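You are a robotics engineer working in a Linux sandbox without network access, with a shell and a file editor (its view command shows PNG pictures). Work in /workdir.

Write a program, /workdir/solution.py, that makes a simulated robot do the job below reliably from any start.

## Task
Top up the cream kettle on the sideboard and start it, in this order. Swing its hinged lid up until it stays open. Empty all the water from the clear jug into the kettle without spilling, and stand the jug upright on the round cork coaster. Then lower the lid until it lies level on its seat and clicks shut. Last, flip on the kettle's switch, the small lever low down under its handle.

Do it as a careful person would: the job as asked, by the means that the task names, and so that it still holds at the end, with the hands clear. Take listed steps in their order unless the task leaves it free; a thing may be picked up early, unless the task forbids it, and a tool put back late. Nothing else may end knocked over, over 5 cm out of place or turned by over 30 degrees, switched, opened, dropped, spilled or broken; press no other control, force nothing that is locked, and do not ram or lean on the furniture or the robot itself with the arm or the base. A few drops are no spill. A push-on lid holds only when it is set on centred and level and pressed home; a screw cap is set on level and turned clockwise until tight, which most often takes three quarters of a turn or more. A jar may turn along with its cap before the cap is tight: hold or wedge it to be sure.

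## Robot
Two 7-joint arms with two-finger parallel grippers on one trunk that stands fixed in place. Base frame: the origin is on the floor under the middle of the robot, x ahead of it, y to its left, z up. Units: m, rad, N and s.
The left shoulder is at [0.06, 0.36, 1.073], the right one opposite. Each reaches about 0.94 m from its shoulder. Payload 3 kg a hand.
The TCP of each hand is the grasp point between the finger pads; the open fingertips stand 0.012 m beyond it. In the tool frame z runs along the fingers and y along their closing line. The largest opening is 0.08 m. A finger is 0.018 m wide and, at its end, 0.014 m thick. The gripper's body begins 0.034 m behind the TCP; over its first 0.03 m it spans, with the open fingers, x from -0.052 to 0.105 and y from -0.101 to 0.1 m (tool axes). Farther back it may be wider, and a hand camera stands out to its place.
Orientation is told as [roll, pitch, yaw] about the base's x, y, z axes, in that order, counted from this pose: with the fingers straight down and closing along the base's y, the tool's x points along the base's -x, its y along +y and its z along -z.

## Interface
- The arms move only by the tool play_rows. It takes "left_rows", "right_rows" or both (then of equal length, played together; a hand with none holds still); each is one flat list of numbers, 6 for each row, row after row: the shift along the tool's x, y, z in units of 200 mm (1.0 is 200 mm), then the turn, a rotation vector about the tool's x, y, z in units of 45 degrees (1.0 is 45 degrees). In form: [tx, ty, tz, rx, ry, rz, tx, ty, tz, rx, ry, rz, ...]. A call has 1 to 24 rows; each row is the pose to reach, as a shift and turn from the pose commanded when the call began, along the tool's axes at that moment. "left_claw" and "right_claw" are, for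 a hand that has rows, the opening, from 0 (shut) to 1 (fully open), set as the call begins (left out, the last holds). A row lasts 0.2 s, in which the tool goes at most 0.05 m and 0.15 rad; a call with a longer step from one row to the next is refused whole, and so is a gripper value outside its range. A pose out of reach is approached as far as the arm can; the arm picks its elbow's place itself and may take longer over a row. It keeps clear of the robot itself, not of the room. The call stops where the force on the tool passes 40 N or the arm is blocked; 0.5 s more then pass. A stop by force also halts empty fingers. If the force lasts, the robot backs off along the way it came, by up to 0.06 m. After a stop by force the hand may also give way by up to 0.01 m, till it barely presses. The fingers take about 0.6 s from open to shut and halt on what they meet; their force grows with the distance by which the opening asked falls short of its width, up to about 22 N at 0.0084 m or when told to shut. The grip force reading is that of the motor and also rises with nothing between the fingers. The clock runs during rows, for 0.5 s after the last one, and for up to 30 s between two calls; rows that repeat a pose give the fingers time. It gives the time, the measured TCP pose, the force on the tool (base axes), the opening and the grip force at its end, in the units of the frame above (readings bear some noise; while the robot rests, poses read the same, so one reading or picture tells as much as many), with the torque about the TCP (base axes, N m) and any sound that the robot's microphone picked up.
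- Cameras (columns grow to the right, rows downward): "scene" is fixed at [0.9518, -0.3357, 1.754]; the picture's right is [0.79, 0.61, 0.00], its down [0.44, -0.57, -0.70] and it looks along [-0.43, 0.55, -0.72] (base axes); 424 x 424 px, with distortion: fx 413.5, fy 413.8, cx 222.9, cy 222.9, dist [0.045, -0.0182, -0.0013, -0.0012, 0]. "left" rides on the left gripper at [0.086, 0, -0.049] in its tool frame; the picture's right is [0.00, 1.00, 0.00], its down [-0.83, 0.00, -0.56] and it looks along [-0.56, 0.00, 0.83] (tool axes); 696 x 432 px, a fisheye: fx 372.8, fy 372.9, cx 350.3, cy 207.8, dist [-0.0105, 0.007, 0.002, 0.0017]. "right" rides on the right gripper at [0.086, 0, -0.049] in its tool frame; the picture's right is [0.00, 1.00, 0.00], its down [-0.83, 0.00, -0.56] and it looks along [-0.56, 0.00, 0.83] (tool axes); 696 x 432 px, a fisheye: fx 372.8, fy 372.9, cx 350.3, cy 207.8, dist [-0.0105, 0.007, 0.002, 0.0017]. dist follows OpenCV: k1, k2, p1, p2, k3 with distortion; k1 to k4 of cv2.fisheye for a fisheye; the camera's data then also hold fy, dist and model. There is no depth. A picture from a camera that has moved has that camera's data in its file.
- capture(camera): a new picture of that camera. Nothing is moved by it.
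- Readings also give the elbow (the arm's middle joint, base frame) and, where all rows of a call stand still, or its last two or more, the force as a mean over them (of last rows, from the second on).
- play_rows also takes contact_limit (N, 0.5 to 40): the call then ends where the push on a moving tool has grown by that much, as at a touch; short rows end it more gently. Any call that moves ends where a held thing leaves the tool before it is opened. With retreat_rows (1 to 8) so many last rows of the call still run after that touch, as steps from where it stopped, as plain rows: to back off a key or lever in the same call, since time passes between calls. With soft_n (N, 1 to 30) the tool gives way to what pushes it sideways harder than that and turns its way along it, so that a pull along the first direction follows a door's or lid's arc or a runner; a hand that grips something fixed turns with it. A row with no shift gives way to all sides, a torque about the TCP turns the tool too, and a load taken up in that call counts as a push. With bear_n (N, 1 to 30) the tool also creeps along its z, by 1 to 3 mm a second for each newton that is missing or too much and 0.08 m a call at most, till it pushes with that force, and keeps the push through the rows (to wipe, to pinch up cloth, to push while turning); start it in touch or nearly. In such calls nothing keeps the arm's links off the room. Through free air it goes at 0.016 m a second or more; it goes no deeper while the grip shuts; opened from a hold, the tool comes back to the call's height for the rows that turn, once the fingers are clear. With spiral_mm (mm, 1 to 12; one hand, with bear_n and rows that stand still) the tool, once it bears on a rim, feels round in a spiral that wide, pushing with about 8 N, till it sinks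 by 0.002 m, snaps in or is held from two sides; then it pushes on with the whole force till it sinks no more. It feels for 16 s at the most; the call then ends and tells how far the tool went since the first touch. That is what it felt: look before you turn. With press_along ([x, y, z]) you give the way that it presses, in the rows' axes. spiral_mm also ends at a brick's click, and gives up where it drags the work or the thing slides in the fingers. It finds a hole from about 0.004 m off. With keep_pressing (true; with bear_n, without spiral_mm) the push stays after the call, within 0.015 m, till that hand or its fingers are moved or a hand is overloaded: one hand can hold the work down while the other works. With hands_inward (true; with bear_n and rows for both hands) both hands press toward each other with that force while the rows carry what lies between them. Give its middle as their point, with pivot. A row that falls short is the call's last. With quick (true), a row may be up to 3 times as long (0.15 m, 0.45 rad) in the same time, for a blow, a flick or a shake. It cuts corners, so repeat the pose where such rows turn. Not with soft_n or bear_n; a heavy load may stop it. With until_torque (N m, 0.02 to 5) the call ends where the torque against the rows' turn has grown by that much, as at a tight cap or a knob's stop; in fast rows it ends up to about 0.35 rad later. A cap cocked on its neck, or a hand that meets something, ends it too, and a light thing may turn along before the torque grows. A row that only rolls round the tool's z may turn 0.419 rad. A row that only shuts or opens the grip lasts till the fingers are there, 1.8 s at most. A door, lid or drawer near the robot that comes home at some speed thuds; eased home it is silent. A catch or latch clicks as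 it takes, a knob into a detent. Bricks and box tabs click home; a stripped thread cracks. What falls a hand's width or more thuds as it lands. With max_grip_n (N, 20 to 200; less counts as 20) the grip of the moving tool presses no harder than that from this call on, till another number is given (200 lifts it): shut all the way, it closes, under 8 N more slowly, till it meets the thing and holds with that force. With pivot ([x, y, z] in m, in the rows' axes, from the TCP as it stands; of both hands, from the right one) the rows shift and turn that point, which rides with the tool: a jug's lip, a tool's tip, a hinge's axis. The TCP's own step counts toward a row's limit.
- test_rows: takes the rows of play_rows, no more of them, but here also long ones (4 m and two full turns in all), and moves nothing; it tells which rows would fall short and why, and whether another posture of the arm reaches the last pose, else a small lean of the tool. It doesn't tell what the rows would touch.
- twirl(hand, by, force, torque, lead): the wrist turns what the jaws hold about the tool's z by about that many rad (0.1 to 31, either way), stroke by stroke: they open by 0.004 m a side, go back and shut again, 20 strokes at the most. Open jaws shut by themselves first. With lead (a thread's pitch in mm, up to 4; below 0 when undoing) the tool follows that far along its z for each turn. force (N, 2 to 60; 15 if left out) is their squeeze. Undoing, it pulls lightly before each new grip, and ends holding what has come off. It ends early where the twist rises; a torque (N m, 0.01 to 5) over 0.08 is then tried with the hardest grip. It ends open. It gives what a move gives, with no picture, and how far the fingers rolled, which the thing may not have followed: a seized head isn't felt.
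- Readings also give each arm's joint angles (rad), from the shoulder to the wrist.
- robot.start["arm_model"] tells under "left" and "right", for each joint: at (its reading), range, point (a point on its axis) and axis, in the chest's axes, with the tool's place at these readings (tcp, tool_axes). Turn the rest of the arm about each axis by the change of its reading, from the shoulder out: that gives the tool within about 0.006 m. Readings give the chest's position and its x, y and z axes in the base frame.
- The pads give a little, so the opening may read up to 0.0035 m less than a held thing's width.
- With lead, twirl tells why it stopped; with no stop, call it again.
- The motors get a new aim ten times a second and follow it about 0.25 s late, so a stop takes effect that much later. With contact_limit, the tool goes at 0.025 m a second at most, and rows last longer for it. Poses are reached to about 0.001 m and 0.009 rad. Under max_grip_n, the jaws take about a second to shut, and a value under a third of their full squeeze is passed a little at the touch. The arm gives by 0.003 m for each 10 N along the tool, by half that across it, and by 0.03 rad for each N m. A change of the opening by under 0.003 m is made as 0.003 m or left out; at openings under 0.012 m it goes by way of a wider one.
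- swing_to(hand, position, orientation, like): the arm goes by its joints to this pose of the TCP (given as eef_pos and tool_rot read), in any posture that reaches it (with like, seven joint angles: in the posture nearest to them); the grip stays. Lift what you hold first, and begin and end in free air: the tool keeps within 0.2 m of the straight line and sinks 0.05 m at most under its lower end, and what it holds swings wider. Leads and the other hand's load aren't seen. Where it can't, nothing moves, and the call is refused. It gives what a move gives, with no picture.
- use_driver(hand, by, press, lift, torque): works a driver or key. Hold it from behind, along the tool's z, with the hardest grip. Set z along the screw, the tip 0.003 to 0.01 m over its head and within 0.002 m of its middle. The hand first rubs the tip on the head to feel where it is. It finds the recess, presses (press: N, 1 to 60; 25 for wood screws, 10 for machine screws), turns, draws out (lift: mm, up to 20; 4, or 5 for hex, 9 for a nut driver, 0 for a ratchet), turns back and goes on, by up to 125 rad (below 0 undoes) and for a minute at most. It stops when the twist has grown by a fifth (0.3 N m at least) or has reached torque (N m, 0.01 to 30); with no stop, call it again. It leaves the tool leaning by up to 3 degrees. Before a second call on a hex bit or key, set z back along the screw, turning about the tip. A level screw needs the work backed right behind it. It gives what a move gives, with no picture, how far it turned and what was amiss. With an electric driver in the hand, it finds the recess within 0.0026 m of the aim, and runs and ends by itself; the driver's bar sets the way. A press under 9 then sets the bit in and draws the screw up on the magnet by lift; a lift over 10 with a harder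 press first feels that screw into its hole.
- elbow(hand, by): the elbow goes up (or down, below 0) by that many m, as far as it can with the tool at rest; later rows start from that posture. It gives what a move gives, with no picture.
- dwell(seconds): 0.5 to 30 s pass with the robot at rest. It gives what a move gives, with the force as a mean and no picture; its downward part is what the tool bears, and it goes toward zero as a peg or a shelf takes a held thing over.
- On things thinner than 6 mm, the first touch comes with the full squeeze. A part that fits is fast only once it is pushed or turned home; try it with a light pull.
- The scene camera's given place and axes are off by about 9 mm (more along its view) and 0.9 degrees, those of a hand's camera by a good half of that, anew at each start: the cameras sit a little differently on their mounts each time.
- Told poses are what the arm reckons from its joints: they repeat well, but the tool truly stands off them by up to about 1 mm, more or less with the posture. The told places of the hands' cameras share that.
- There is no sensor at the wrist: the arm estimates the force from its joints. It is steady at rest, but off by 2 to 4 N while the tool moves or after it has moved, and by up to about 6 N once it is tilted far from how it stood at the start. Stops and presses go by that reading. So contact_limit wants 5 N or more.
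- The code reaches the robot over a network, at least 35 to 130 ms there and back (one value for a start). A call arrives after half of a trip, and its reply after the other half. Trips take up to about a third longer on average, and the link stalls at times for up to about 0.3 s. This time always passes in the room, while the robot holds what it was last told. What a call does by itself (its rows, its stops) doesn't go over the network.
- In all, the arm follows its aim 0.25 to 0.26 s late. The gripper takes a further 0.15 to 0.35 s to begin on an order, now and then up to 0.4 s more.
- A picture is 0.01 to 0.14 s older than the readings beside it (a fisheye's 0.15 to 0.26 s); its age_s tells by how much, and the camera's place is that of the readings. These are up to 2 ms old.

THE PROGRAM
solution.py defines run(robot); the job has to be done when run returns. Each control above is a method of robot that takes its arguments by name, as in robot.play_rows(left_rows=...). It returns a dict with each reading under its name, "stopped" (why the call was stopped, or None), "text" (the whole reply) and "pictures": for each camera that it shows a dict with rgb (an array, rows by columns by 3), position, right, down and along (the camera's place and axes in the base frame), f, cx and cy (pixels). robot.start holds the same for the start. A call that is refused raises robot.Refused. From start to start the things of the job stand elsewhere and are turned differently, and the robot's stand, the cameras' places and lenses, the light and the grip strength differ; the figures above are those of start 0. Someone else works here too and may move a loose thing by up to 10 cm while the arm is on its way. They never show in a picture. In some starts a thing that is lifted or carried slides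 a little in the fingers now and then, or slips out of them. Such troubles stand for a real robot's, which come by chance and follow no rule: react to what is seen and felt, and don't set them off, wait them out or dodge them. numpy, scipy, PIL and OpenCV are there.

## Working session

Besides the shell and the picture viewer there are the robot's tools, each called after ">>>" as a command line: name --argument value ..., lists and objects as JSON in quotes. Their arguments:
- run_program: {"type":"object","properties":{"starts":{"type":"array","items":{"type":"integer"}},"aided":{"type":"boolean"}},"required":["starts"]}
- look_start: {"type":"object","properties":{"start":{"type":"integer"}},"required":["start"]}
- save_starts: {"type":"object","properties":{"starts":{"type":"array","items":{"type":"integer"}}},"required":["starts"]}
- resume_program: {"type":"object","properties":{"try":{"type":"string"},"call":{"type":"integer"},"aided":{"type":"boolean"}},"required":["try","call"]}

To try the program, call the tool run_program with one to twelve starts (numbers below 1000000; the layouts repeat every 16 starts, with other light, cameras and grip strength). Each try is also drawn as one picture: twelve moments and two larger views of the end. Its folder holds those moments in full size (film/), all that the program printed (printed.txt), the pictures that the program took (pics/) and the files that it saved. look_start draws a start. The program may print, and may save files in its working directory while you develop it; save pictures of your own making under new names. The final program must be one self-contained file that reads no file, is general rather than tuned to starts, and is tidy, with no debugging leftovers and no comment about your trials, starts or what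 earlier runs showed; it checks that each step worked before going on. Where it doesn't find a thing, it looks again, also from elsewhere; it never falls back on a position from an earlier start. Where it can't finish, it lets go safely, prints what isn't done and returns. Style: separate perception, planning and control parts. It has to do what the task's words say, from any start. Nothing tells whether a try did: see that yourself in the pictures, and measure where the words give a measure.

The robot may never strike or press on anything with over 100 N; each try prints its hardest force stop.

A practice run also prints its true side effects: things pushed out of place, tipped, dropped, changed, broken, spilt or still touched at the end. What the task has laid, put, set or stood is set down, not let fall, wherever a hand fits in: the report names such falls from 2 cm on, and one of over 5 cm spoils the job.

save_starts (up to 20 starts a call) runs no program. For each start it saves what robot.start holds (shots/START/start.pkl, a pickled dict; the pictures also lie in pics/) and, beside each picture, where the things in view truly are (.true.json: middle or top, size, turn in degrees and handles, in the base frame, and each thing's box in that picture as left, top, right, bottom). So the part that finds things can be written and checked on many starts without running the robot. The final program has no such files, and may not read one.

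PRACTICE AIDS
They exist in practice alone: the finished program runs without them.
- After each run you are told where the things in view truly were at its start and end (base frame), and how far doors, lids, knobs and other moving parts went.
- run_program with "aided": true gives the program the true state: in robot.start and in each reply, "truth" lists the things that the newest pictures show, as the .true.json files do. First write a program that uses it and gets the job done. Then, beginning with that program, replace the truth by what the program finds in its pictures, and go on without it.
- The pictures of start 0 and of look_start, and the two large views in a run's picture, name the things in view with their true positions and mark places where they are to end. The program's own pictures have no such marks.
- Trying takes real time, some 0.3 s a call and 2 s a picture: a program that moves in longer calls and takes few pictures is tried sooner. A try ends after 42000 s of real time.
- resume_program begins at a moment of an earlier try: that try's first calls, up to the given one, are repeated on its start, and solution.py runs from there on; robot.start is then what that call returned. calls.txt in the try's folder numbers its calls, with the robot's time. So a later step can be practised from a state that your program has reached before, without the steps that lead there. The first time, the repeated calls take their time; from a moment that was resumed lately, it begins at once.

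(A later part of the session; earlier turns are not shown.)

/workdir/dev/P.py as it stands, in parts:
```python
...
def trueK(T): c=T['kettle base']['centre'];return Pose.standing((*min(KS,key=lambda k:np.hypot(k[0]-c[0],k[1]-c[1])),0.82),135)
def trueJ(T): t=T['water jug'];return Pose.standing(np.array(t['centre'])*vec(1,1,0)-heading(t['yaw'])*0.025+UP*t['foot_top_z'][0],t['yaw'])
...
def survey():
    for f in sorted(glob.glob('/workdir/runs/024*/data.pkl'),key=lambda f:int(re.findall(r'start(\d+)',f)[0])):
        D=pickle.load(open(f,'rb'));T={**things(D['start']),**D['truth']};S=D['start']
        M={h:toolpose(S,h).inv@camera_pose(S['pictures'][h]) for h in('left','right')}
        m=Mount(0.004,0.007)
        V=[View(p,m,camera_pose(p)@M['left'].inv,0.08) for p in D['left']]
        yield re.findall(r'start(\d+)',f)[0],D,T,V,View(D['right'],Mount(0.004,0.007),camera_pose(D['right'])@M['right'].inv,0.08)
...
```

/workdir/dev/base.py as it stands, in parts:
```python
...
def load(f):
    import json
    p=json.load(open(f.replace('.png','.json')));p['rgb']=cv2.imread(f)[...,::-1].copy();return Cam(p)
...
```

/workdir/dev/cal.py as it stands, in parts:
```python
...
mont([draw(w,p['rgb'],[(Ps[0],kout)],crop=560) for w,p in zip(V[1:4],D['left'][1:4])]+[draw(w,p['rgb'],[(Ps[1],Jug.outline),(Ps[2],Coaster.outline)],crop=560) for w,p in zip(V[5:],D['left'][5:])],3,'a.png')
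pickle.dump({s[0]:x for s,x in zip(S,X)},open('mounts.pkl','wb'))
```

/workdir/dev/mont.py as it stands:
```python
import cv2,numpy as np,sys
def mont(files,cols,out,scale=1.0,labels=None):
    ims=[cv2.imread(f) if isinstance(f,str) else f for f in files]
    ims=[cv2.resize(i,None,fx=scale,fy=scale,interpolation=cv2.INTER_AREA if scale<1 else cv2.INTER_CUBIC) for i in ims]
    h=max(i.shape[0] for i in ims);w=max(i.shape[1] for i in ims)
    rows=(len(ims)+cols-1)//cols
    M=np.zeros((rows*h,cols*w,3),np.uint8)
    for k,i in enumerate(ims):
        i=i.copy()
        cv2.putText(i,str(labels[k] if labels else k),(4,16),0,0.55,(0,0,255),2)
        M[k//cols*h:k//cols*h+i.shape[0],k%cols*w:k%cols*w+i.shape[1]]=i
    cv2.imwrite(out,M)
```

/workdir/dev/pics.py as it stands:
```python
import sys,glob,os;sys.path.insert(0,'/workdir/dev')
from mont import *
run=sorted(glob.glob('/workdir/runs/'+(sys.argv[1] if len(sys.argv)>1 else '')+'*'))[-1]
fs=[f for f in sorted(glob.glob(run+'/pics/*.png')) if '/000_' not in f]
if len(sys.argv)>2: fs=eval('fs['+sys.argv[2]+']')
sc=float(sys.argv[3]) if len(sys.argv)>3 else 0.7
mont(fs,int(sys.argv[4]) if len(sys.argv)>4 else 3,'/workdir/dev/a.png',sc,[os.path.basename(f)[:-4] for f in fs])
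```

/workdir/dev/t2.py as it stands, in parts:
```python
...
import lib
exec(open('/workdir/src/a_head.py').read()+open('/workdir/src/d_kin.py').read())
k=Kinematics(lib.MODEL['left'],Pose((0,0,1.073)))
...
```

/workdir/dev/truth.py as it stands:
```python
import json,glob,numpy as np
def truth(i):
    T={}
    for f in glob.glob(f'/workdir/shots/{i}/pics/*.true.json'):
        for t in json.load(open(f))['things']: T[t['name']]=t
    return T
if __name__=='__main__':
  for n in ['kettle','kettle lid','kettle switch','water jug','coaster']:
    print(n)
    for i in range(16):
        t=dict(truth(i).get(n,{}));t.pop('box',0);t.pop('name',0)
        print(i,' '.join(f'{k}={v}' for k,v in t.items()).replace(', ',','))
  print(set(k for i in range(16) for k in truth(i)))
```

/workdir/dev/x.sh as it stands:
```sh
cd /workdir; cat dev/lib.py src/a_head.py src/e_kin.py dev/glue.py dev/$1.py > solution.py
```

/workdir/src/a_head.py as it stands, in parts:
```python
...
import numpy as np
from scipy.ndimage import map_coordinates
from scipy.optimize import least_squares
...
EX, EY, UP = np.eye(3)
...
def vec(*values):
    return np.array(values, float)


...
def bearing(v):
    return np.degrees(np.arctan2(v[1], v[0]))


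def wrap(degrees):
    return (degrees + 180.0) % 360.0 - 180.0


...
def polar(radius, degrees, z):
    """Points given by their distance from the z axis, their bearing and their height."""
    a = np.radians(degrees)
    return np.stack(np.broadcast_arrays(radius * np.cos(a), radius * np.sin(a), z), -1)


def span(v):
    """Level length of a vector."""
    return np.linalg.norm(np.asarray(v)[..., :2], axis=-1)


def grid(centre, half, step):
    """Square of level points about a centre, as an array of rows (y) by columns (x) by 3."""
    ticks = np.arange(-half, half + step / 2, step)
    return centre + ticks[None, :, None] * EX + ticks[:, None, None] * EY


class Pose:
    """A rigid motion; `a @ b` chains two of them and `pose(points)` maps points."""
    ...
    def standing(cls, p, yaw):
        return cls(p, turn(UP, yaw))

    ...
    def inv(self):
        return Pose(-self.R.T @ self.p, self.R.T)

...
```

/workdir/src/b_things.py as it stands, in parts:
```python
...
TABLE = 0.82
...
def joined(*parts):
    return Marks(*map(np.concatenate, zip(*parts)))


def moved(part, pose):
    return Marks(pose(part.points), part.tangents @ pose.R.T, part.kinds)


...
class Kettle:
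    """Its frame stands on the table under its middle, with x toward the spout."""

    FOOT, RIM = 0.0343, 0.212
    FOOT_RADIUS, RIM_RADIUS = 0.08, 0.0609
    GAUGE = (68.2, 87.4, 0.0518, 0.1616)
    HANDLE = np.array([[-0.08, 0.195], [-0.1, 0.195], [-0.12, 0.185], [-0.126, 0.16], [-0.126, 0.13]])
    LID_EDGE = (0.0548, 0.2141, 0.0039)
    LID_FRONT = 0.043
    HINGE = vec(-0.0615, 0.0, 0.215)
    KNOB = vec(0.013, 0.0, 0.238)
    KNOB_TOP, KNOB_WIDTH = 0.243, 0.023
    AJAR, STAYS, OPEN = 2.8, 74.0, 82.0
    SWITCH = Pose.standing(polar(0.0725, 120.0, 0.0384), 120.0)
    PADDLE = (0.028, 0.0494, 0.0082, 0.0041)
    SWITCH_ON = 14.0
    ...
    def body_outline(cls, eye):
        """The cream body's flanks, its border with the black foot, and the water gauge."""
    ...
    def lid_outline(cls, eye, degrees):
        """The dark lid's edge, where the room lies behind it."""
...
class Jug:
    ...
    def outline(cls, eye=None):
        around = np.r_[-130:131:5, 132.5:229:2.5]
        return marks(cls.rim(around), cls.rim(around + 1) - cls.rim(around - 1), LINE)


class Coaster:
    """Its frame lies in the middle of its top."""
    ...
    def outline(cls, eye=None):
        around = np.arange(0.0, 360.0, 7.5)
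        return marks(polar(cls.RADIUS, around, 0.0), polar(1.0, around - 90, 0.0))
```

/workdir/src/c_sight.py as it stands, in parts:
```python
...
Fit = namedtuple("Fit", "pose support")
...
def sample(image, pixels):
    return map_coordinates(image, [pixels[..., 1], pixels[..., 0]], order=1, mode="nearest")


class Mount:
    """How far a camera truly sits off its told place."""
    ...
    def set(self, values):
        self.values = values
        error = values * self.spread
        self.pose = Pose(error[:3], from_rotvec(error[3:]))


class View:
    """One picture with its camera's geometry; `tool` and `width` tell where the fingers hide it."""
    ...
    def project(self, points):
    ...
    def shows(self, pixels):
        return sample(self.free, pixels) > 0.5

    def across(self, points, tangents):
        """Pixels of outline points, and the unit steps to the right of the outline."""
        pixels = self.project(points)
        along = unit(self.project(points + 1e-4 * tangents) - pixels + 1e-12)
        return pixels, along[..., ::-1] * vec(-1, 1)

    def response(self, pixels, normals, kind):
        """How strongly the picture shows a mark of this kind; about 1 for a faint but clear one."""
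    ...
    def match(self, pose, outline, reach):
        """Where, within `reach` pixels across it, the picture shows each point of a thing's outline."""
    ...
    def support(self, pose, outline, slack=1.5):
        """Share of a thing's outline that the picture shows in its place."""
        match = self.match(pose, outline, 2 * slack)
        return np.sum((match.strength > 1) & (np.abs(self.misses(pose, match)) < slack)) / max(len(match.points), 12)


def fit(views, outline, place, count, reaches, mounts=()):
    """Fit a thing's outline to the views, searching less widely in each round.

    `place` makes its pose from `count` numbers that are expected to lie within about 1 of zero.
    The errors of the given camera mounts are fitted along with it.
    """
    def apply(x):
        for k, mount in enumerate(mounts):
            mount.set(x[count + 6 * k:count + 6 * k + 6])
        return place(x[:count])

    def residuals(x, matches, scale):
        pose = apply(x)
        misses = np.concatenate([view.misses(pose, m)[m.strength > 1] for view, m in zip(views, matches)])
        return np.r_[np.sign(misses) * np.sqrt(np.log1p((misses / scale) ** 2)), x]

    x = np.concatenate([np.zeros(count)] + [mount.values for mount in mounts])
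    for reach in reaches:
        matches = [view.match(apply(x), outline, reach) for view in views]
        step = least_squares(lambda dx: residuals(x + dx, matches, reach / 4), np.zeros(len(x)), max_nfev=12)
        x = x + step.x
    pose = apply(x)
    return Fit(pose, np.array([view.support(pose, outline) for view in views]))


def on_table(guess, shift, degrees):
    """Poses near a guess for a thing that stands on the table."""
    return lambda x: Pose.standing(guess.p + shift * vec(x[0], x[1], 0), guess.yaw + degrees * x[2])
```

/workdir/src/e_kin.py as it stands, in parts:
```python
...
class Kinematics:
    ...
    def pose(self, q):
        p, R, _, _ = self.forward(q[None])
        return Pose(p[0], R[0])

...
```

View /workdir/dev/a.png

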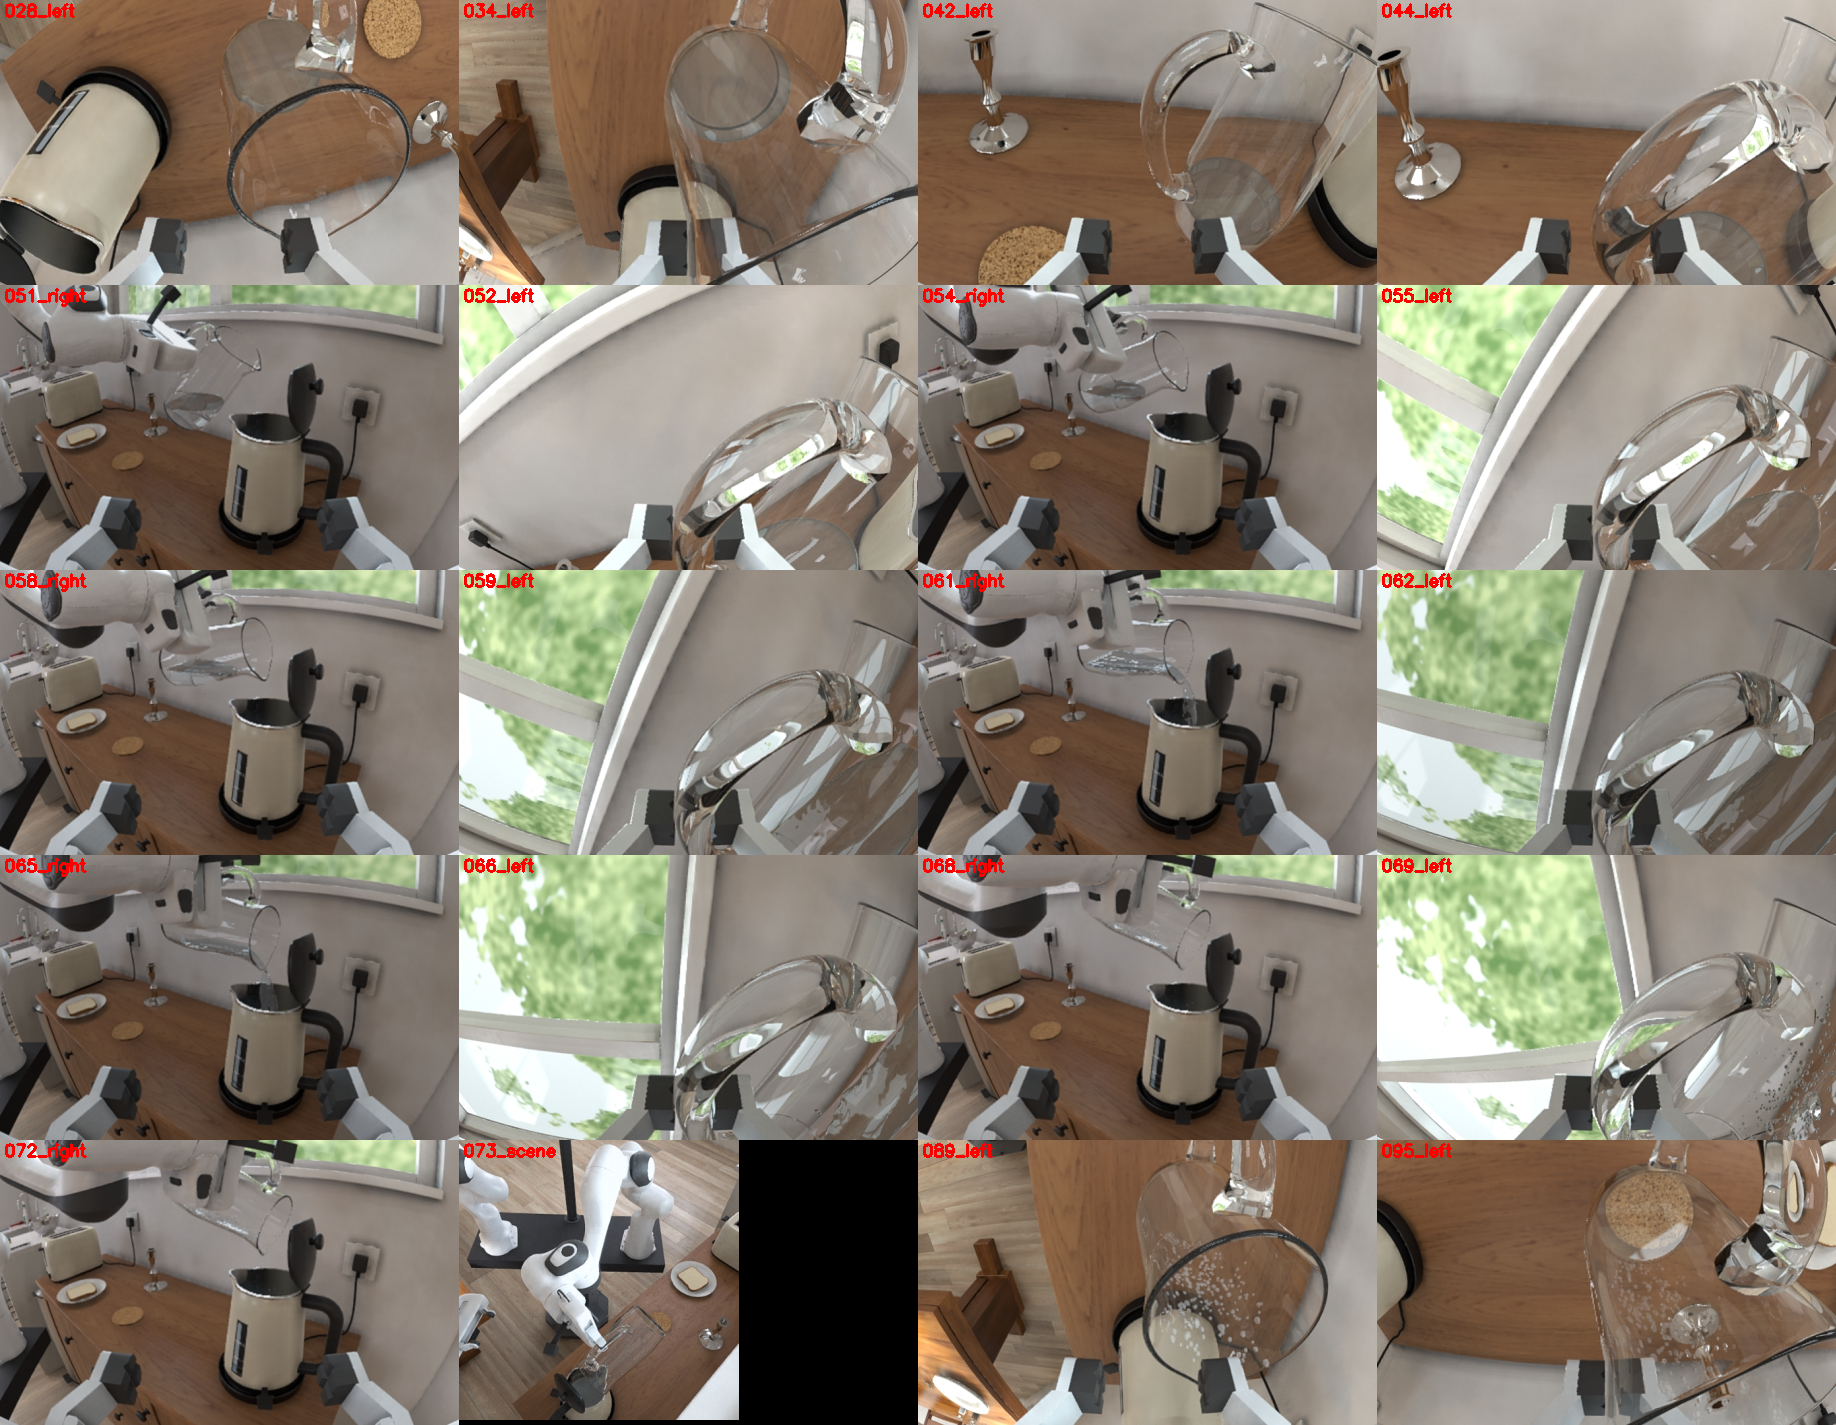

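```bash
cd /workdir && mv src/d_kin.py src/e_kin.py && sed -i 's/d_kin/e_kin/' dev/x.sh && cat > src/d_find.py <<'EOF'
def peaks(score, places, count):
    """The places of the highest local maxima of a score over a grid, best first."""
    score = score.astype(np.float32)
    rows, columns = np.nonzero((score == cv2.dilate(score, np.ones((9, 9)))) & (score > 0))
    return places[rows, columns][np.argsort(-score[rows, columns])[:count]]


def shade(view, points):
    """Log brightness at points; NaN where the picture doesn't show them."""
    pixels = view.project(points)
    return np.ma.array(np.log(sample(view.grey, pixels) + 10), mask=~view.shows(pixels))


def ring_score(view, places, radius, kind):
    """Share of a level circle about each place that the picture shows as a line or a bright disc's edge."""
    around = np.arange(0.0, 360.0, 15.0)
    pixels, normals = view.across(places[..., None, :] + polar(radius, around, 0.0), polar(1.0, around - 90, 0.0))
    return np.mean(np.clip(view.response(pixels, normals, kind) / 2, -0.5, 1) * view.shows(pixels), -1)


def spot_kettle(view, centre, half):
    """Likely poses of the kettle: a dark lid over a bright body over a black foot, with a dark handle."""
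    places = grid(centre, half, 0.008)
    toward = np.degrees(np.arctan2(*(view.pose.p - places)[..., 1::-1].T)).T[..., None]

    def mean_shade(radius, degrees, z):
        return shade(view, places[..., None, :] + polar(radius, toward + degrees, z)).mean(-1)

    circle = np.arange(0, 360, 45)
    lid = np.ma.maximum(mean_shade(0.04, circle, 0.22), mean_shade(0.018, circle, 0.225))
    steps = [mean_shade(0.07, np.arange(a, a + 40, 12), 0.12) - lid for a in (-45, 9)]
    steps += [mean_shade(0.073, np.arange(a, a + 60, 15), 0.215) - lid for a in (60, 120, 195, 255)]
    steps += [mean_shade(0.07, np.arange(-40, 41, 20), 0.12) - mean_shade(0.085, np.arange(-70, 71, 20), 0.018)]
    score = np.ma.minimum(np.ma.stack(steps), 0.7).filled(0.0)
    yaws = np.arange(0.0, 360.0, 4.0)
    handle = polar(Kettle.HANDLE[:, 0], yaws[:, None], Kettle.HANDLE[:, 1])
    return [Pose.standing(p, yaws[np.argmin(shade(view, p + handle).mean(-1))])
            for p in peaks(score.mean(0) + score.min(0), places, 4)]
EOF
python3 - <<'EOF'
s=open('/workdir/src/b_things.py').read()
s=s.replace("""    LID_EDGE =""","""    HANDLE = np.array([[-0.08, 0.195], [-0.1, 0.195], [-0.12, 0.185], [-0.126, 0.16], [-0.126, 0.13]])
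    LID_EDGE =""")
open('/workdir/src/b_things.py','w').write(s)
EOF
cd dev; cat >> P.py <<'EOF'
from truth import truth
def shots():
    for f in sorted(glob.glob('/workdir/shots/*/start.pkl'),key=lambda f:int(f.split('/')[-2])):
        n=int(f.split('/')[-2]);yield n,pickle.load(open(f,'rb')),truth(n)
EOF
cat > t8.py <<'EOF'
from P import *
out=lambda eye:joined(Kettle.body_outline(eye),Kettle.lid_outline(eye,0))
for n,S,T in shots():
    K=trueK(T);v=View(S['pictures']['scene'],Mount(0.007,0.012));t=time.time()
    C=spot_kettle(v,vec(0.55,0.25,TABLE),0.55);t=time.time()-t
    F=[fit([v],out,on_table(c,0.02,10),3,(8,4,3)) for c in C]
    print(n,round(t,2),[((K.inv(f.pose.p)*1e3).round()[:2].tolist(),round(c.yaw),round(f.pose.yaw),round(f.support[0],2)) for c,f in zip(C,F)])
EOF
python3 t8.py | sed 's/np.float64//g'
```

```text
Traceback (most recent call last):
  File "/workdir/dev/t8.py", line 4, in <module>
    K=trueK(T);v=View(S['pictures']['scene'],Mount(0.007,0.012));t=time.time()
  File "/workdir/dev/P.py", line 8, in trueK
    def trueK(T): c=T['kettle base']['centre'];return Pose.standing((*min(KS,key=lambda k:np.hypot(k[0]-c[0],k[1]-c[1])),0.82),135)
                    ~^^^^^^^^^^^^^^^
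KeyError: 'kettle base'
```

```bash
cd /workdir/dev && sed -i "s/def trueK(T): c=T\['kettle base'\]\['centre'\]/def trueK(T): c=np.array(T['kettle']['centre'])+heading(135)*0.031/" P.py && python3 t8.py | sed 's/np.float64//g'
```

```text
0 0.23 [([974.0, 70.0], -88, -95, (0.34)), ([21.0, 9.0], 140, 135, (0.79)), ([588.0, 586.0], -36, -41, (0.16)), ([240.0, 447.0], 88, 88, (0.1))]
1 0.22 [([-14.0, 10.0], 148, 142, (0.78)), ([353.0, 248.0], -80, -54, (0.18)), ([106.0, 178.0], 16, 16, (0.16)), ([-1.0, 627.0], -72, -74, (0.19))]
2 0.21 [([908.0, 60.0], -84, -79, (0.18)), ([668.0, 449.0], -24, -24, (0.29)), ([18.0, 7.0], 120, 135, (0.51)), ([196.0, 444.0], -88, -88, (0.12))]
3 0.21 [([562.0, 404.0], -32, -33, (0.53)), ([930.0, 38.0], -84, -84, (0.3)), ([3.0, -6.0], 140, 135, (0.94)), ([563.0, -73.0], -52, -32, (0.2))]
4 0.24 [([12.0, -7.0], 140, 134, (0.87)), ([956.0, 52.0], -80, -80, (0.32)), ([111.0, 463.0], 88, 88, (0.09)), ([683.0, 436.0], -20, -20, (0.22))]
5 0.2 [([-13.0, -10.0], 156, 142, (0.74)), ([226.0, 422.0], 96, 95, (0.19)), ([57.0, 490.0], 164, -180, (0.15)), ([303.0, 655.0], 160, 160, (0.25))]
6 0.23 [([911.0, -2.0], -84, -79, (0.23)), ([-11.0, -8.0], 136, 136, (0.82)), ([573.0, -123.0], 20, 20, (0.17)), ([45.0, 439.0], 164, 161, (0.4))]
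7 0.22 [([-6.0, 22.0], -176, 169, (0.85)), ([5.0, 358.0], 172, 171, (0.14)), ([925.0, 86.0], -116, -118, (0.28)), ([218.0, 243.0], -76, -56, (0.13))]
8 0.22 [([584.0, -60.0], 24, 24, (0.22)), ([5.0, -9.0], 140, 135, (0.82)), ([96.0, 578.0], 156, 156, (0.3)), ([695.0, 446.0], -148, -164, (0.22))]
9 0.21 [([991.0, 118.0], -60, -68, (0.3)), ([-6.0, 20.0], 136, 136, (0.9)), ([531.0, 465.0], -128, -134, (0.18)), ([52.0, 523.0], 172, 158, (0.31))]
10 0.22 [([4.0, 27.0], 136, 130, (0.9)), ([899.0, -4.0], -20, -21, (0.36)), ([39.0, 399.0], 168, 151, (0.0)), ([238.0, 306.0], -76, -65, (0.09))]
11 0.23 [([605.0, -72.0], 20, 12, (0.22)), ([900.0, 262.0], -40, -40, (0.17)), ([555.0, 82.0], -96, -86, (0.2)), ([946.0, 144.0], 36, 35, (0.28))]
12 0.22 [([919.0, 2.0], -56, -53, (0.37)), ([749.0, 382.0], -48, -79, (0.2)), ([25.0, 12.0], 156, 147, (0.23)), ([160.0, 355.0], -64, -53, (0.19))]
13 0.22 [([940.0, 46.0], -128, -148, (0.14)), ([618.0, -52.0], 32, 32, (0.15)), ([592.0, 183.0], -104, -110, (0.23)), ([398.0, 324.0], 76, 76, (0.2))]
14 0.22 [([859.0, 35.0], -32, -33, (0.34)), ([-40.0, 20.0], 148, 141, (0.63)), ([119.0, 359.0], -64, -75, (0.09)), ([407.0, -59.0], 12, 12, (0.21))]
15 0.23 [([914.0, 52.0], -80, -87, (0.19)), ([506.0, 13.0], 36, 36, (0.2)), ([881.0, 307.0], 124, 124, (0.17)), ([192.0, 493.0], -96, -96, (0.12))]
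```

```bash
cd /workdir && python3 - <<'EOF'
s=open('/workdir/src/d_find.py').read()
i=s.index("def shade");j=s.index("def ring_score");k=s.index("def spot_kettle")
s=s[:i]+s[j:k]+'''def spot_kettle(view, centre, half):
    """Likely poses of the kettle: a grey lid, a bright body and a black foot with brown wood around."""
    places = grid(centre, half, 0.008)
    toward = bearing(np.moveaxis(view.pose.p - places, -1, 0))[..., None]
    shade = np.log(view.grey + 10)

    def patch(image, radius, first, last, z):
        pixels = view.project(places[..., None, :] + polar(radius, toward + np.linspace(first, last, 5), z))
        return np.ma.array(sample(image, pixels), mask=~view.shows(pixels)).mean(-1)

    steps = []
    for s in (1, -1):
        foot = patch(shade, 0.085, 10 * s, 80 * s, 0.018)
        steps += [(patch(shade, 0.063, 5 * s, 55 * s, 0.185) - patch(shade, 0.04, 10 * s, 90 * s, 0.22)) / 0.7,
                  (patch(shade, 0.077, 5 * s, 55 * s, 0.065) - foot) / 1.2,
                  (patch(shade, 0.11, 10 * s, 90 * s, 0.0) - foot) / 0.7,
                  (patch(view.brown, 0.095, 75 * s, 95 * s, 0.13) - patch(view.brown, 0.07, 30 * s, 60 * s, 0.13)) / 0.2,
                  (patch(view.brown, 0.08, 90 * s, 150 * s, 0.21) - patch(view.brown, 0.04, 90 * s, 170 * s, 0.22)) / 0.3]
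    score = np.ma.stack(steps).clip(-1, 1).filled(0.3).mean(0) - 0.45
    yaws = np.arange(0.0, 360.0, 4.0)
    handle = polar(Kettle.HANDLE[:, 0], yaws[:, None], Kettle.HANDLE[:, 1])
    return [Pose.standing(p, yaws[np.argmin(sample(shade, view.project(p + handle)).mean(-1))])
            for p in peaks(score, places, 3)]
'''
open('/workdir/src/d_find.py','w').write(s)
EOF
cd dev; python3 t8.py | sed 's/np.float64//g'
```

```text
0 0.37 [([21.0, 9.0], 136, 134, (0.8)), ([692.0, 95.0], -136, -127, (0.28))]
1 0.39 [([-12.0, 14.0], -148, -146, (0.66)), ([890.0, 52.0], -88, -88, (0.5))]
2 0.36 [([2.0, 22.0], 132, 136, (0.73)), ([914.0, 16.0], -80, -83, (0.27))]
3 0.37 [([3.0, -6.0], 128, 135, (0.94))]
4 0.34 [([12.0, -7.0], 144, 134, (0.86))]
5 0.34 [([-13.0, -10.0], 132, 138, (0.88)), ([643.0, 54.0], -128, -126, (0.3))]
6 0.35 [([-10.0, -8.0], 132, 129, (0.85)), ([644.0, 67.0], -136, -126, (0.23))]
7 0.37 [([-5.0, 22.0], 176, 168, (0.85)), ([920.0, 5.0], -48, -48, (0.29))]
8 0.37 [([5.0, -9.0], 132, 135, (0.8)), ([665.0, 65.0], -124, -94, (0.35))]
9 0.38 [([-6.0, 20.0], 132, 133, (0.9)), ([647.0, 112.0], -116, -100, (0.34))]
10 0.35 [([4.0, 27.0], 132, 142, (0.92))]
11 0.36 [([19.0, -31.0], 132, 135, (0.87))]
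12 0.37 [([18.0, -8.0], 132, 135, (0.78))]
13 0.38 [([20.0, -3.0], 136, 135, (0.87)), ([677.0, 74.0], -128, -103, (0.33)), ([932.0, 33.0], -124, -131, (0.18))]
14 0.36 [([-20.0, 10.0], 132, 138, (0.65)), ([864.0, 66.0], -108, -108, (0.32)), ([859.0, 20.0], -28, -28, (0.32))]
15 0.38 [([11.0, 0.0], 128, 136, (0.83))]
```

>>> save_starts --starts '[16,17,18,19,20,21,22,23,24,25,26,27,28,29,30,31,32,33,34,35]'

```text
shots/16: start.pkl, pics/000_scene.true.json, pics/000_right.true.json, pics/000_left.true.json
shots/17: start.pkl, pics/000_scene.true.json, pics/000_right.true.json, pics/000_left.true.json
shots/18: start.pkl, pics/000_scene.true.json, pics/000_right.true.json, pics/000_left.true.json
shots/19: start.pkl, pics/000_scene.true.json, pics/000_right.true.json, pics/000_left.true.json
shots/20: start.pkl, pics/000_scene.true.json, pics/000_right.true.json, pics/000_left.true.json
shots/21: start.pkl, pics/000_scene.true.json, pics/000_right.true.json, pics/000_left.true.json
shots/22: start.pkl, pics/000_scene.true.json, pics/000_right.true.json, pics/000_left.true.json
shots/23: start.pkl, pics/000_scene.true.json, pics/000_right.true.json, pics/000_left.true.json
shots/24: start.pkl, pics/000_scene.true.json, pics/000_right.true.json, pics/000_left.true.json
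shots/25: start.pkl, pics/000_scene.true.json, pics/000_right.true.json, pics/000_left.true.json
shots/26: start.pkl, pics/000_scene.true.json, pics/000_right.true.json, pics/000_left.true.json
shots/27: start.pkl, pics/000_scene.true.json, pics/000_right.true.json, pics/000_left.true.json
shots/28: start.pkl, pics/000_scene.true.json, pics/000_right.true.json, pics/000_left.true.json
shots/29: start.pkl, pics/000_scene.true.json, pics/000_right.true.json, pics/000_left.true.json
shots/30: start.pkl, pics/000_scene.true.json, pics/000_right.true.json, pics/000_left.true.json
shots/31: start.pkl, pics/000_scene.true.json, pics/000_right.true.json, pics/000_left.true.json
shots/32: start.pkl, pics/000_scene.true.json, pics/000_right.true.json, pics/000_left.true.json
shots/33: start.pkl, pics/000_scene.true.json, pics/000_right.true.json, pics/000_left.true.json
shots/34: start.pkl, pics/000_scene.true.json, pics/000_right.true.json, pics/000_left.true.json
shots/35: start.pkl, pics/000_scene.true.json, pics/000_right.true.json, pics/000_left.true.json
```

```bash
cd /workdir && python3 - <<'EOF'
s=open('/workdir/src/d_find.py').read()
i=s.index("    yaws = np.arange")
s=s[:i]+'''    return [Pose.standing(p, kettle_yaw(view, p)) for p in peaks(score, places, 3)]


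def kettle_yaw(view, place):
    """The turn at which the kettle's handle and switch show as dark bars, and its gauge as a dark stripe."""
    yaws = np.arange(0.0, 360.0, 2.0)
    radius, degrees, z = Kettle.DARK_BARS.T
    turned = yaws[:, None] + degrees
    pixels = np.array([view.project(place + polar(radius, turned, z) + polar(aside, turned + 90, 0.0))
                       for aside in (-0.023, 0.0, 0.023)])
    left, middle, right = np.log(sample(view.grey, pixels) + 10)
    darker = np.clip(np.minimum(left, right) - middle, 0.0, 0.5) * view.shows(pixels).all(0)
    return yaws[np.argmax(gaussian_filter1d(darker.sum(1), 2, mode="wrap"))]
'''
open('/workdir/src/d_find.py','w').write(s)
s=open('/workdir/src/b_things.py').read()
i=s.index("    HANDLE =");j=s.index("    LID_EDGE =")
s=s[:i]+'''    DARK_BARS = np.array([(0.078, 180, 0.195), (0.09, 180, 0.195), (0.102, 180, 0.194), (0.114, 180, 0.19),
                          (0.126, 180, 0.17), (0.126, 180, 0.14), (0.105, 120, 0.04), (0.117, 120, 0.04),
                          (0.069, 84, 0.14), (0.073, 84, 0.11), (0.076, 84, 0.08)])
'''+s[j:]
open('/workdir/src/b_things.py','w').write(s)
s=open('/workdir/src/a_head.py').read()
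s=s.replace("import map_coordinates","import gaussian_filter1d, map_coordinates")
open('/workdir/src/a_head.py','w').write(s)
EOF
cd dev; cat > t8.py <<'EOF'
from P import *
out=lambda eye:joined(Kettle.body_outline(eye),Kettle.lid_outline(eye,0))
for n,S,T in shots():
    K=trueK(T);v=View(S['pictures']['scene'],Mount(0.007,0.012));t=time.time()
    C=spot_kettle(v,vec(0.55,0.25,TABLE),0.55);t=time.time()-t
    F=[fit([v],out,on_table(c,0.02,10),3,(8,4,3)) for c in C]
    print(n,(K.inv(F[0].pose.p)*1e3).round()[:2],round(C[0].yaw),round(F[0].pose.yaw),[round(f.support[0],2) for f in F],end=' | ' if n%2==0 else '\n')
for n,D,T,V,R in survey():
    K=trueK(T);o=[]
    for v in V[:6]:
        C=spot_kettle(v,K.p+vec(.03,.03,0),0.15)
        if not C: o.append(None);continue
        f=fit([v],out,on_table(C[0],0.02,10),3,(12,6,3));o.append((round(1e3*span(f.pose.p-K.p)),round(C[0].yaw),round(f.pose.yaw),round(f.support[0],2)))
    print(n,o)
EOF
python3 t8.py | sed 's/np.float64//g'
```

```text
0 [21.  9.] 138 133 [(0.81), (0.28)] | 1 [-14.  10.] 134 132 [(0.85), (0.6)]
2 [ 2. 22.] 136 136 [(0.73), (0.27)] | 3 [ 3. -6.] 126 135 [(0.94)]
4 [12. -7.] 136 134 [(0.88)] | 5 [-13. -10.] 134 139 [(0.9), (0.28)]
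6 [-10.  -8.] 134 131 [(0.85), (0.22)] | 7 [-5. 22.] 136 136 [(0.85), (0.3)]
8 [ 5. -9.] 132 135 [(0.8), (0.34)] | 9 [-6. 20.] 136 136 [(0.92), (0.34)]
10 [ 4. 27.] 136 145 [(0.92)] | 11 [ 19. -31.] 134 135 [(0.86)]
12 [18. -8.] 136 135 [(0.78)] | 13 [20. -3.] 138 135 [(0.87), (0.36), (0.18)]
14 [-20.  10.] 136 138 [(0.67), (0.33), (0.34)] | 15 [11.  0.] 130 136 [(0.83)]
16 [  8. -20.] 132 135 [(0.7), (0.4)] | 17 [ 5. -3.] 136 134 [(0.88), (0.35)]
18 [-5.  8.] 136 136 [(0.89)] | 19 [-8. -5.] 126 134 [(0.79)]
20 [16. -5.] 132 133 [(0.55)] | 21 [2. 2.] 134 138 [(0.83), (0.28), (0.3)]
22 [ 2. -2.] 132 132 [(0.84), (0.33)] | 23 [-9. 13.] 132 130 [(0.92)]
24 [-24.   5.] 136 133 [(0.82), (0.23), (0.17)] | 25 [13. 11.] 132 133 [(0.9), (0.3)]
26 [ 7. -9.] -144 -145 [(0.71), (0.39)] | 27 [-3.  7.] 136 134 [(0.95)]
28 [-1. -0.] 138 136 [(0.79), (0.31)] | 29 [10.  7.] 136 136 [(0.82), (0.45)]
30 [ -8. -13.] 144 134 [(0.8), (0.32)] | 31 [ 19. -18.] 144 134 [(0.69)]
32 [ 11. -21.] 134 135 [(0.87)] | 33 [-10.  -9.] 136 131 [(0.75), (0.34)]
34 [-10.   1.] 134 134 [(0.78), (0.36)] | 35 [ -4. -16.] 134 142 [(0.91), (0.89)]
0 [(5, 134, 141, (0.88)), (4, 132, 138, (0.73)), (2, 136, 135, (0.84)), (3, 134, 134, (0.94)), (4, 134, 142, (0.98)), (7, 134, 144, (0.96))]
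1 [(1, 134, 134, (0.81)), (1, 132, 132, (0.9)), (4, -150, -150, (0.81)), (3, 134, 135, (0.87)), (3, 132, 132, (0.95)), (3, 134, 146, (0.98))]
2 [(4, 136, 139, (0.88)), (5, 134, 139, (0.94)), (8, -148, -148, (0.72)), (7, 132, 134, (0.89)), (8, 134, 144, (0.91)), (9, 134, 144, (0.91))]
4 [(5, 132, 132, (0.44)), (9, 136, 136, (0.42)), (7, 136, 135, (0.62)), (9, 138, 135, (0.68)), (3, 134, 134, (0.42)), (13, 136, 146, (0.54))]
5 [(5, 134, 134, (0.73)), (7, 134, 134, (0.67)), (11, 134, 136, (0.88)), (6, 136, 136, (0.69)), (8, 134, 134, (0.89)), (6, 136, 146, (0.98))]
7 [(4, 132, 132, (0.58)), (6, 136, 136, (0.74)), (0, 130, 135, (0.76)), (5, 134, 135, (0.83)), (4, 132, 132, (0.63)), (5, 136, 147, (0.76))]
8 [(9, 134, 134, (0.71)), (9, 134, 134, (0.91)), (8, 136, 135, (0.69)), (9, 134, 135, (0.92)), (8, 134, 134, (0.94)), (12, 136, 146, (0.83))]
9 [(3, 134, 130, (0.92)), (1, 134, 126, (0.88)), (3, 136, 135, (0.91)), (4, 132, 135, (0.94)), (3, 134, 141, (0.99)), (6, 138, 149, (0.86))]
12 [(4, 134, 134, (0.9)), (4, 132, 133, (1.0)), (5, 134, 135, (0.93)), (2, 136, 134, (0.94)), (6, 134, 142, (0.97)), (6, 134, 144, (0.98))]
13 [(3, 138, 138, (0.65)), (5, 136, 136, (0.72)), (2, -146, -146, (0.62)), (5, 136, 136, (0.95)), (2, 136, 136, (0.78)), (7, 136, 147, (0.74))]
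14 [(9, 136, 136, (0.54)), (5, 136, 136, (0.77)), (8, 134, 137, (0.74)), (10, 134, 135, (0.72)), (9, 132, 132, (0.98)), (7, 136, 145, (0.97))]
15 [(3, 134, 134, (0.77)), (4, 134, 134, (0.87)), (6, 130, 135, (0.85)), (5, 134, 135, (0.75)), (6, 132, 132, (0.97)), (4, 136, 145, (0.97))]
```

```bash
cd /workdir && cat >> src/d_find.py <<'EOF'


def best_fit(fits, least):
    """Pose of the fit that its pictures bear out best, if they do so well enough."""
    best = max(fits, key=lambda f: f.support.max(), default=None)
    return best.pose if best and best.support.max() >= least else None


def outline_score(view, pose, outline):
    part = moved(outline(pose.inv(view.pose.p)), pose)
    pixels, normals = view.across(part.points, part.tangents)
    return np.mean(np.clip(view.response(pixels, normals, part.kinds[0]) / 3, -0.3, 1) * view.shows(pixels))


def find_jug(view, centre, half):
    """The upright jug, by its rim; `centre` lies at the height that it stands on."""
    places = grid(centre, half, 0.0025 if half > 0.1 else 0.0015)
    fits = []
    for place in peaks(ring_score(view, places + Jug.HEIGHT * UP, Jug.RADIUS, LINE) - 0.25, places, 3):
        place = fit([view], Jug.outline, on_table(Pose(place), 0.005, 0), 3, (4,)).pose.p
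        guess = max((Pose.standing(place, yaw) for yaw in range(0, 360, 5)),
                    key=lambda pose: outline_score(view, pose, Jug.outline))
        fits.append(fit([view], Jug.outline, on_table(guess, 0.005, 10, 0.005), 4, (6, 4, 3)))
    return best_fit(fits, 0.7)


def find_coaster(view, centre, half):
    """A disc of the coaster's size that is brighter than the wood and nearly as brown."""
    def brown(place, radius):
        return np.median(sample(view.brown, view.project(place + polar(radius, np.arange(0, 360, 15), 0.0))))

    places = grid(vec(centre[0], centre[1], TABLE + Coaster.HEIGHT), half, 0.003)
    likely = peaks(ring_score(view, places, Coaster.RADIUS, EDGE) - 0.4, places, 5)
    return best_fit([fit([view], Coaster.outline, on_table(Pose(place), 0.005, 0), 3, (4, 3)) for place in likely
                     if brown(place, 0.035) > brown(place, 0.06) - 0.14], 0.7)
EOF
python3 - <<'EOF'
s=open('/workdir/src/c_sight.py').read()
i=s.index("def fit(views")
s=s[:i]+'''def fit(views, outline, place, reaches, mounts=()):
    """Fit a thing's outline to the views, searching fewer pixels across it in each round.

    `place` makes its pose from six numbers that are expected to lie within about 1 of zero.
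    The errors of the given camera mounts are fitted along with it.
    """
    def apply(x):
        for k, mount in enumerate(mounts, 1):
            mount.set(x[6 * k:6 * k + 6])
        return place(x[:6])

    def residuals(x, matches, scale):
        pose = apply(x)
        misses = np.concatenate([view.misses(pose, m)[m.strength > 1] for view, m in zip(views, matches)])
        return np.r_[np.sign(misses) * np.sqrt(np.log1p((misses / scale) ** 2)), x]

    x = np.concatenate([np.zeros(6)] + [mount.values for mount in mounts])
    for reach in reaches:
        matches = [view.match(apply(x), outline, reach) for view in views]
        x = x + least_squares(lambda dx: residuals(x + dx, matches, reach / 4), np.zeros(len(x)), max_nfev=12).x
    pose = apply(x)
    return Fit(pose, np.array([view.support(pose, outline) for view in views]))


def upright(guess, shift=0.0, degrees=0.0, rise=0.0):
    """Poses near a guess for a thing that stands upright."""
    return lambda x: Pose.standing(guess.p + vec(shift, shift, rise) * x[:3], guess.yaw + degrees * x[3])


'''
open('/workdir/src/c_sight.py','w').write(s)
s=open('/workdir/src/d_find.py').read()
s=s.replace("on_table(Pose(place), 0.005, 0), 3,","upright(Pose(place), 0.005),").replace("on_table(guess, 0.005, 10, 0.005), 4,","upright(guess, 0.005, 10, 0.005),")
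open('/workdir/src/d_find.py','w').write(s)
EOF
cd dev; cat > t9.py <<'EOF'
from P import *
import P
MT=pickle.load(open('mounts.pkl','rb'))
bf=P.best_fit
def spy(f,l): P.sup=[round(float(x.support.max()),2) for x in f];return bf(f,l)
P.best_fit=spy
for n,D,T,V,R in survey():
    K=trueK(T);J=trueJ(T);V[0].mount.set(MT[n][:6]);o=[];t=time.time()
    for v in V[5:]:
        j=find_jug(v,K(vec(.33,0,0)),0.25);o.append(f"{((j.p-J.p)*1e3).round()} {wrap(j.yaw-J.yaw):.0f} {P.sup}" if j else f'None{P.sup}')
    for v in V[5:]:
        c=find_coaster(v,K(vec(.35,0,0)),0.28);o.append(f"{span(c.p-T['coaster']['centre'])*1e3:.0f} {P.sup}" if c else f'None{P.sup}')
    print(n,K.inv(J.p)[:2].round(2),K.inv(T['coaster']['centre'])[:2].round(2),' | '.join(o),round(time.time()-t,1))
EOF
python3 t9.py
```

```text
0 [ 0.27 -0.13] [ 0.41 -0.05] [-2. -1.  1.] -0 [1.0, 0.51] | [-3. -1.  2.] -0 [1.0, 0.39, 0.51] | [-1. -0. -0.] 0 [0.92] | 1 [1.0, 0.31, 0.42, 0.29] | 1 [1.0, 0.29, 0.27] | 1 [1.0] 2.3
1 [0.24 0.02] [0.42 0.04] [-1.  0.  0.] 0 [0.99, 0.41, 0.37] | [-2.  1.  2.] -0 [0.8, 0.58, 0.49] | [-1.  1. -0.] 1 [0.93, 0.51] | 1 [1.0, 0.27, 0.52] | 1 [1.0, 0.4] | 1 [1.0] 2.3
2 [ 0.27 -0.13] [0.2  0.14] [ 1.  1. -0.] -1 [1.0, 0.42] | [ 0. -0.  1.] -1 [1.0, 0.55, 0.52] | [ 1.  0. -1.] -1 [1.0] | 1 [0.92, 0.52, 0.46, 0.29] | 1 [0.81, 0.31, 0.29] | None[] 2.2
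4 [ 0.23 -0.02] [0.47 0.05] [ 1. -2.  0.] -0 [1.0, 0.62, 0.41] | [ 1. -2.  1.] -0 [0.83, 0.42, 0.43] | [ 1. -2.  1.] -0 [0.99] | 1 [1.0, 0.31, 0.27] | 1 [1.0, 0.35, 0.27] | 1 [0.92] 2.0
5 [0.33 0.1 ] [ 0.5  -0.02] [ 0.  1. -2.] -0 [1.0, 0.52] | [1. 0. 0.] -0 [1.0, 0.39, 0.41] | [ 0.  0. -0.] 0 [1.0] | 0 [1.0, 0.31] | 0 [1.0, 0.29, 0.25] | 1 [1.0, 0.25] 2.1
7 [0.23 0.1 ] [0.45 0.08] [ 2.  1. -1.] -1 [1.0, 0.55, 0.4] | [ 2.  1. -1.] -1 [0.78, 0.5, 0.42] | [2. 1. 0.] -1 [1.0, 0.38] | 2 [1.0, 0.29, 0.4, 0.33, 0.31] | 2 [1.0, 0.38, 0.38, 0.31] | 2 [1.0, 0.35, 0.27] 2.2
8 [0.31 0.04] [0.5  0.07] [ 2. -1. -0.] -0 [1.0, 0.63, 0.46] | [ 1. -1.  2.] -1 [0.95, 0.34, 0.48] | [ 2. -1.  0.] -0 [1.0, 0.57] | 2 [1.0, 0.31] | 2 [1.0, 0.31, 0.27] | 2 [1.0] 2.0
9 [0.25 0.08] [ 0.36 -0.15] [ 2.  1. -1.] -0 [1.0, 0.55, 0.36] | None[0.68] | [ 2.  1. -0.] 1 [0.99, 0.54] | 1 [1.0, 0.35] | 1 [1.0, 0.44, 0.35] | 1 [1.0, 0.29] 1.9
12 [ 0.22 -0.14] [0.22 0.11] [0. 1. 0.] 1 [1.0, 0.52, 0.48] | [0. 1. 1.] 1 [1.0, 0.58, 0.58] | None[] | 1 [1.0, 0.27, 0.31] | 1 [1.0, 0.31, 0.31] | None[] 2.0
13 [0.23 0.11] [0.46 0.07] [ 0.  1. -1.] -1 [1.0, 0.54] | [-1.  2.  2.] -0 [0.85, 0.51, 0.49] | [-0.  1.  0.] -1 [1.0] | 3 [1.0, 0.27, 0.4, 0.49] | 2 [1.0, 0.31, 0.42] | 2 [1.0, 0.33] 2.0
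14 [0.36 0.04] [ 0.43 -0.14] [-1. -1. -1.] -0 [1.0, 0.57, 0.37] | [-1. -2.  1.] 0 [1.0, 0.37, 0.46] | [-1. -2. -1.] 1 [0.97] | 1 [1.0, 0.31, 0.29] | 1 [1.0, 0.27, 0.29] | 2 [0.9] 2.1
15 [0.23 0.01] [0.43 0.01] [0. 1. 0.] 0 [1.0, 0.55] | [ 1.  1. -0.] -0 [0.87, 0.47] | [ 1.  1. -0.] 0 [1.0, 0.56] | 2 [1.0, 0.33, 0.27] | 2 [1.0, 0.38, 0.54] | 2 [1.0] 2.0
```

```bash
cd /workdir && sed -i 's/return best_fit(fits, 0.7)/return best_fit(fits, 0.78)/' src/d_find.py && python3 dev/pics.py 024_start12 5: 0.8 3; cat runs/024_start12/printed.txt | cut -c1-400; python3 - <<'EOF'
import pickle
D=pickle.load(open('/workdir/runs/024_start12/data.pkl','rb'))
print(D['truth'].get('water jug'),[t for t in D['start']['truth'] if t['name']=='water jug'])
print([ (t['name'],t.get('centre'),t.get('size')) for t in D['start']['truth']])
EOF
```

```text
0.34 0.87 0.82 1.19 0.99 0.87 0.41 1.0 
{'name': 'water jug', 'centre': [0.773, 0.452, 0.925], 'size': [0.175, 0.119, 0.21], 'yaw': 68.0, 'tilt': 0, 'foot_top_z': [0.82, 1.03], 'handles': [[0.803, 0.526, 0.954]]} [{'name': 'water jug', 'centre': [0.773, 0.452, 0.925], 'size': [0.175, 0.119, 0.21], 'yaw': 68.0, 'tilt': 0, 'foot_top_z': [0.82, 1.03], 'handles': [[0.803, 0.526, 0.954]]}]
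[('kettle lid', [0.827, 0.175, 1.035], None), ('water jug', [0.773, 0.452, 0.925], [0.175, 0.119, 0.21]), ('kettle', [0.846, 0.155, 0.934], [0.219, 0.156, 0.196]), ('coaster', [0.591, 0.256, 0.823], [0.1, 0.1, 0.006]), ('kettle switch', [0.795, 0.07, 0.858], None)]
```

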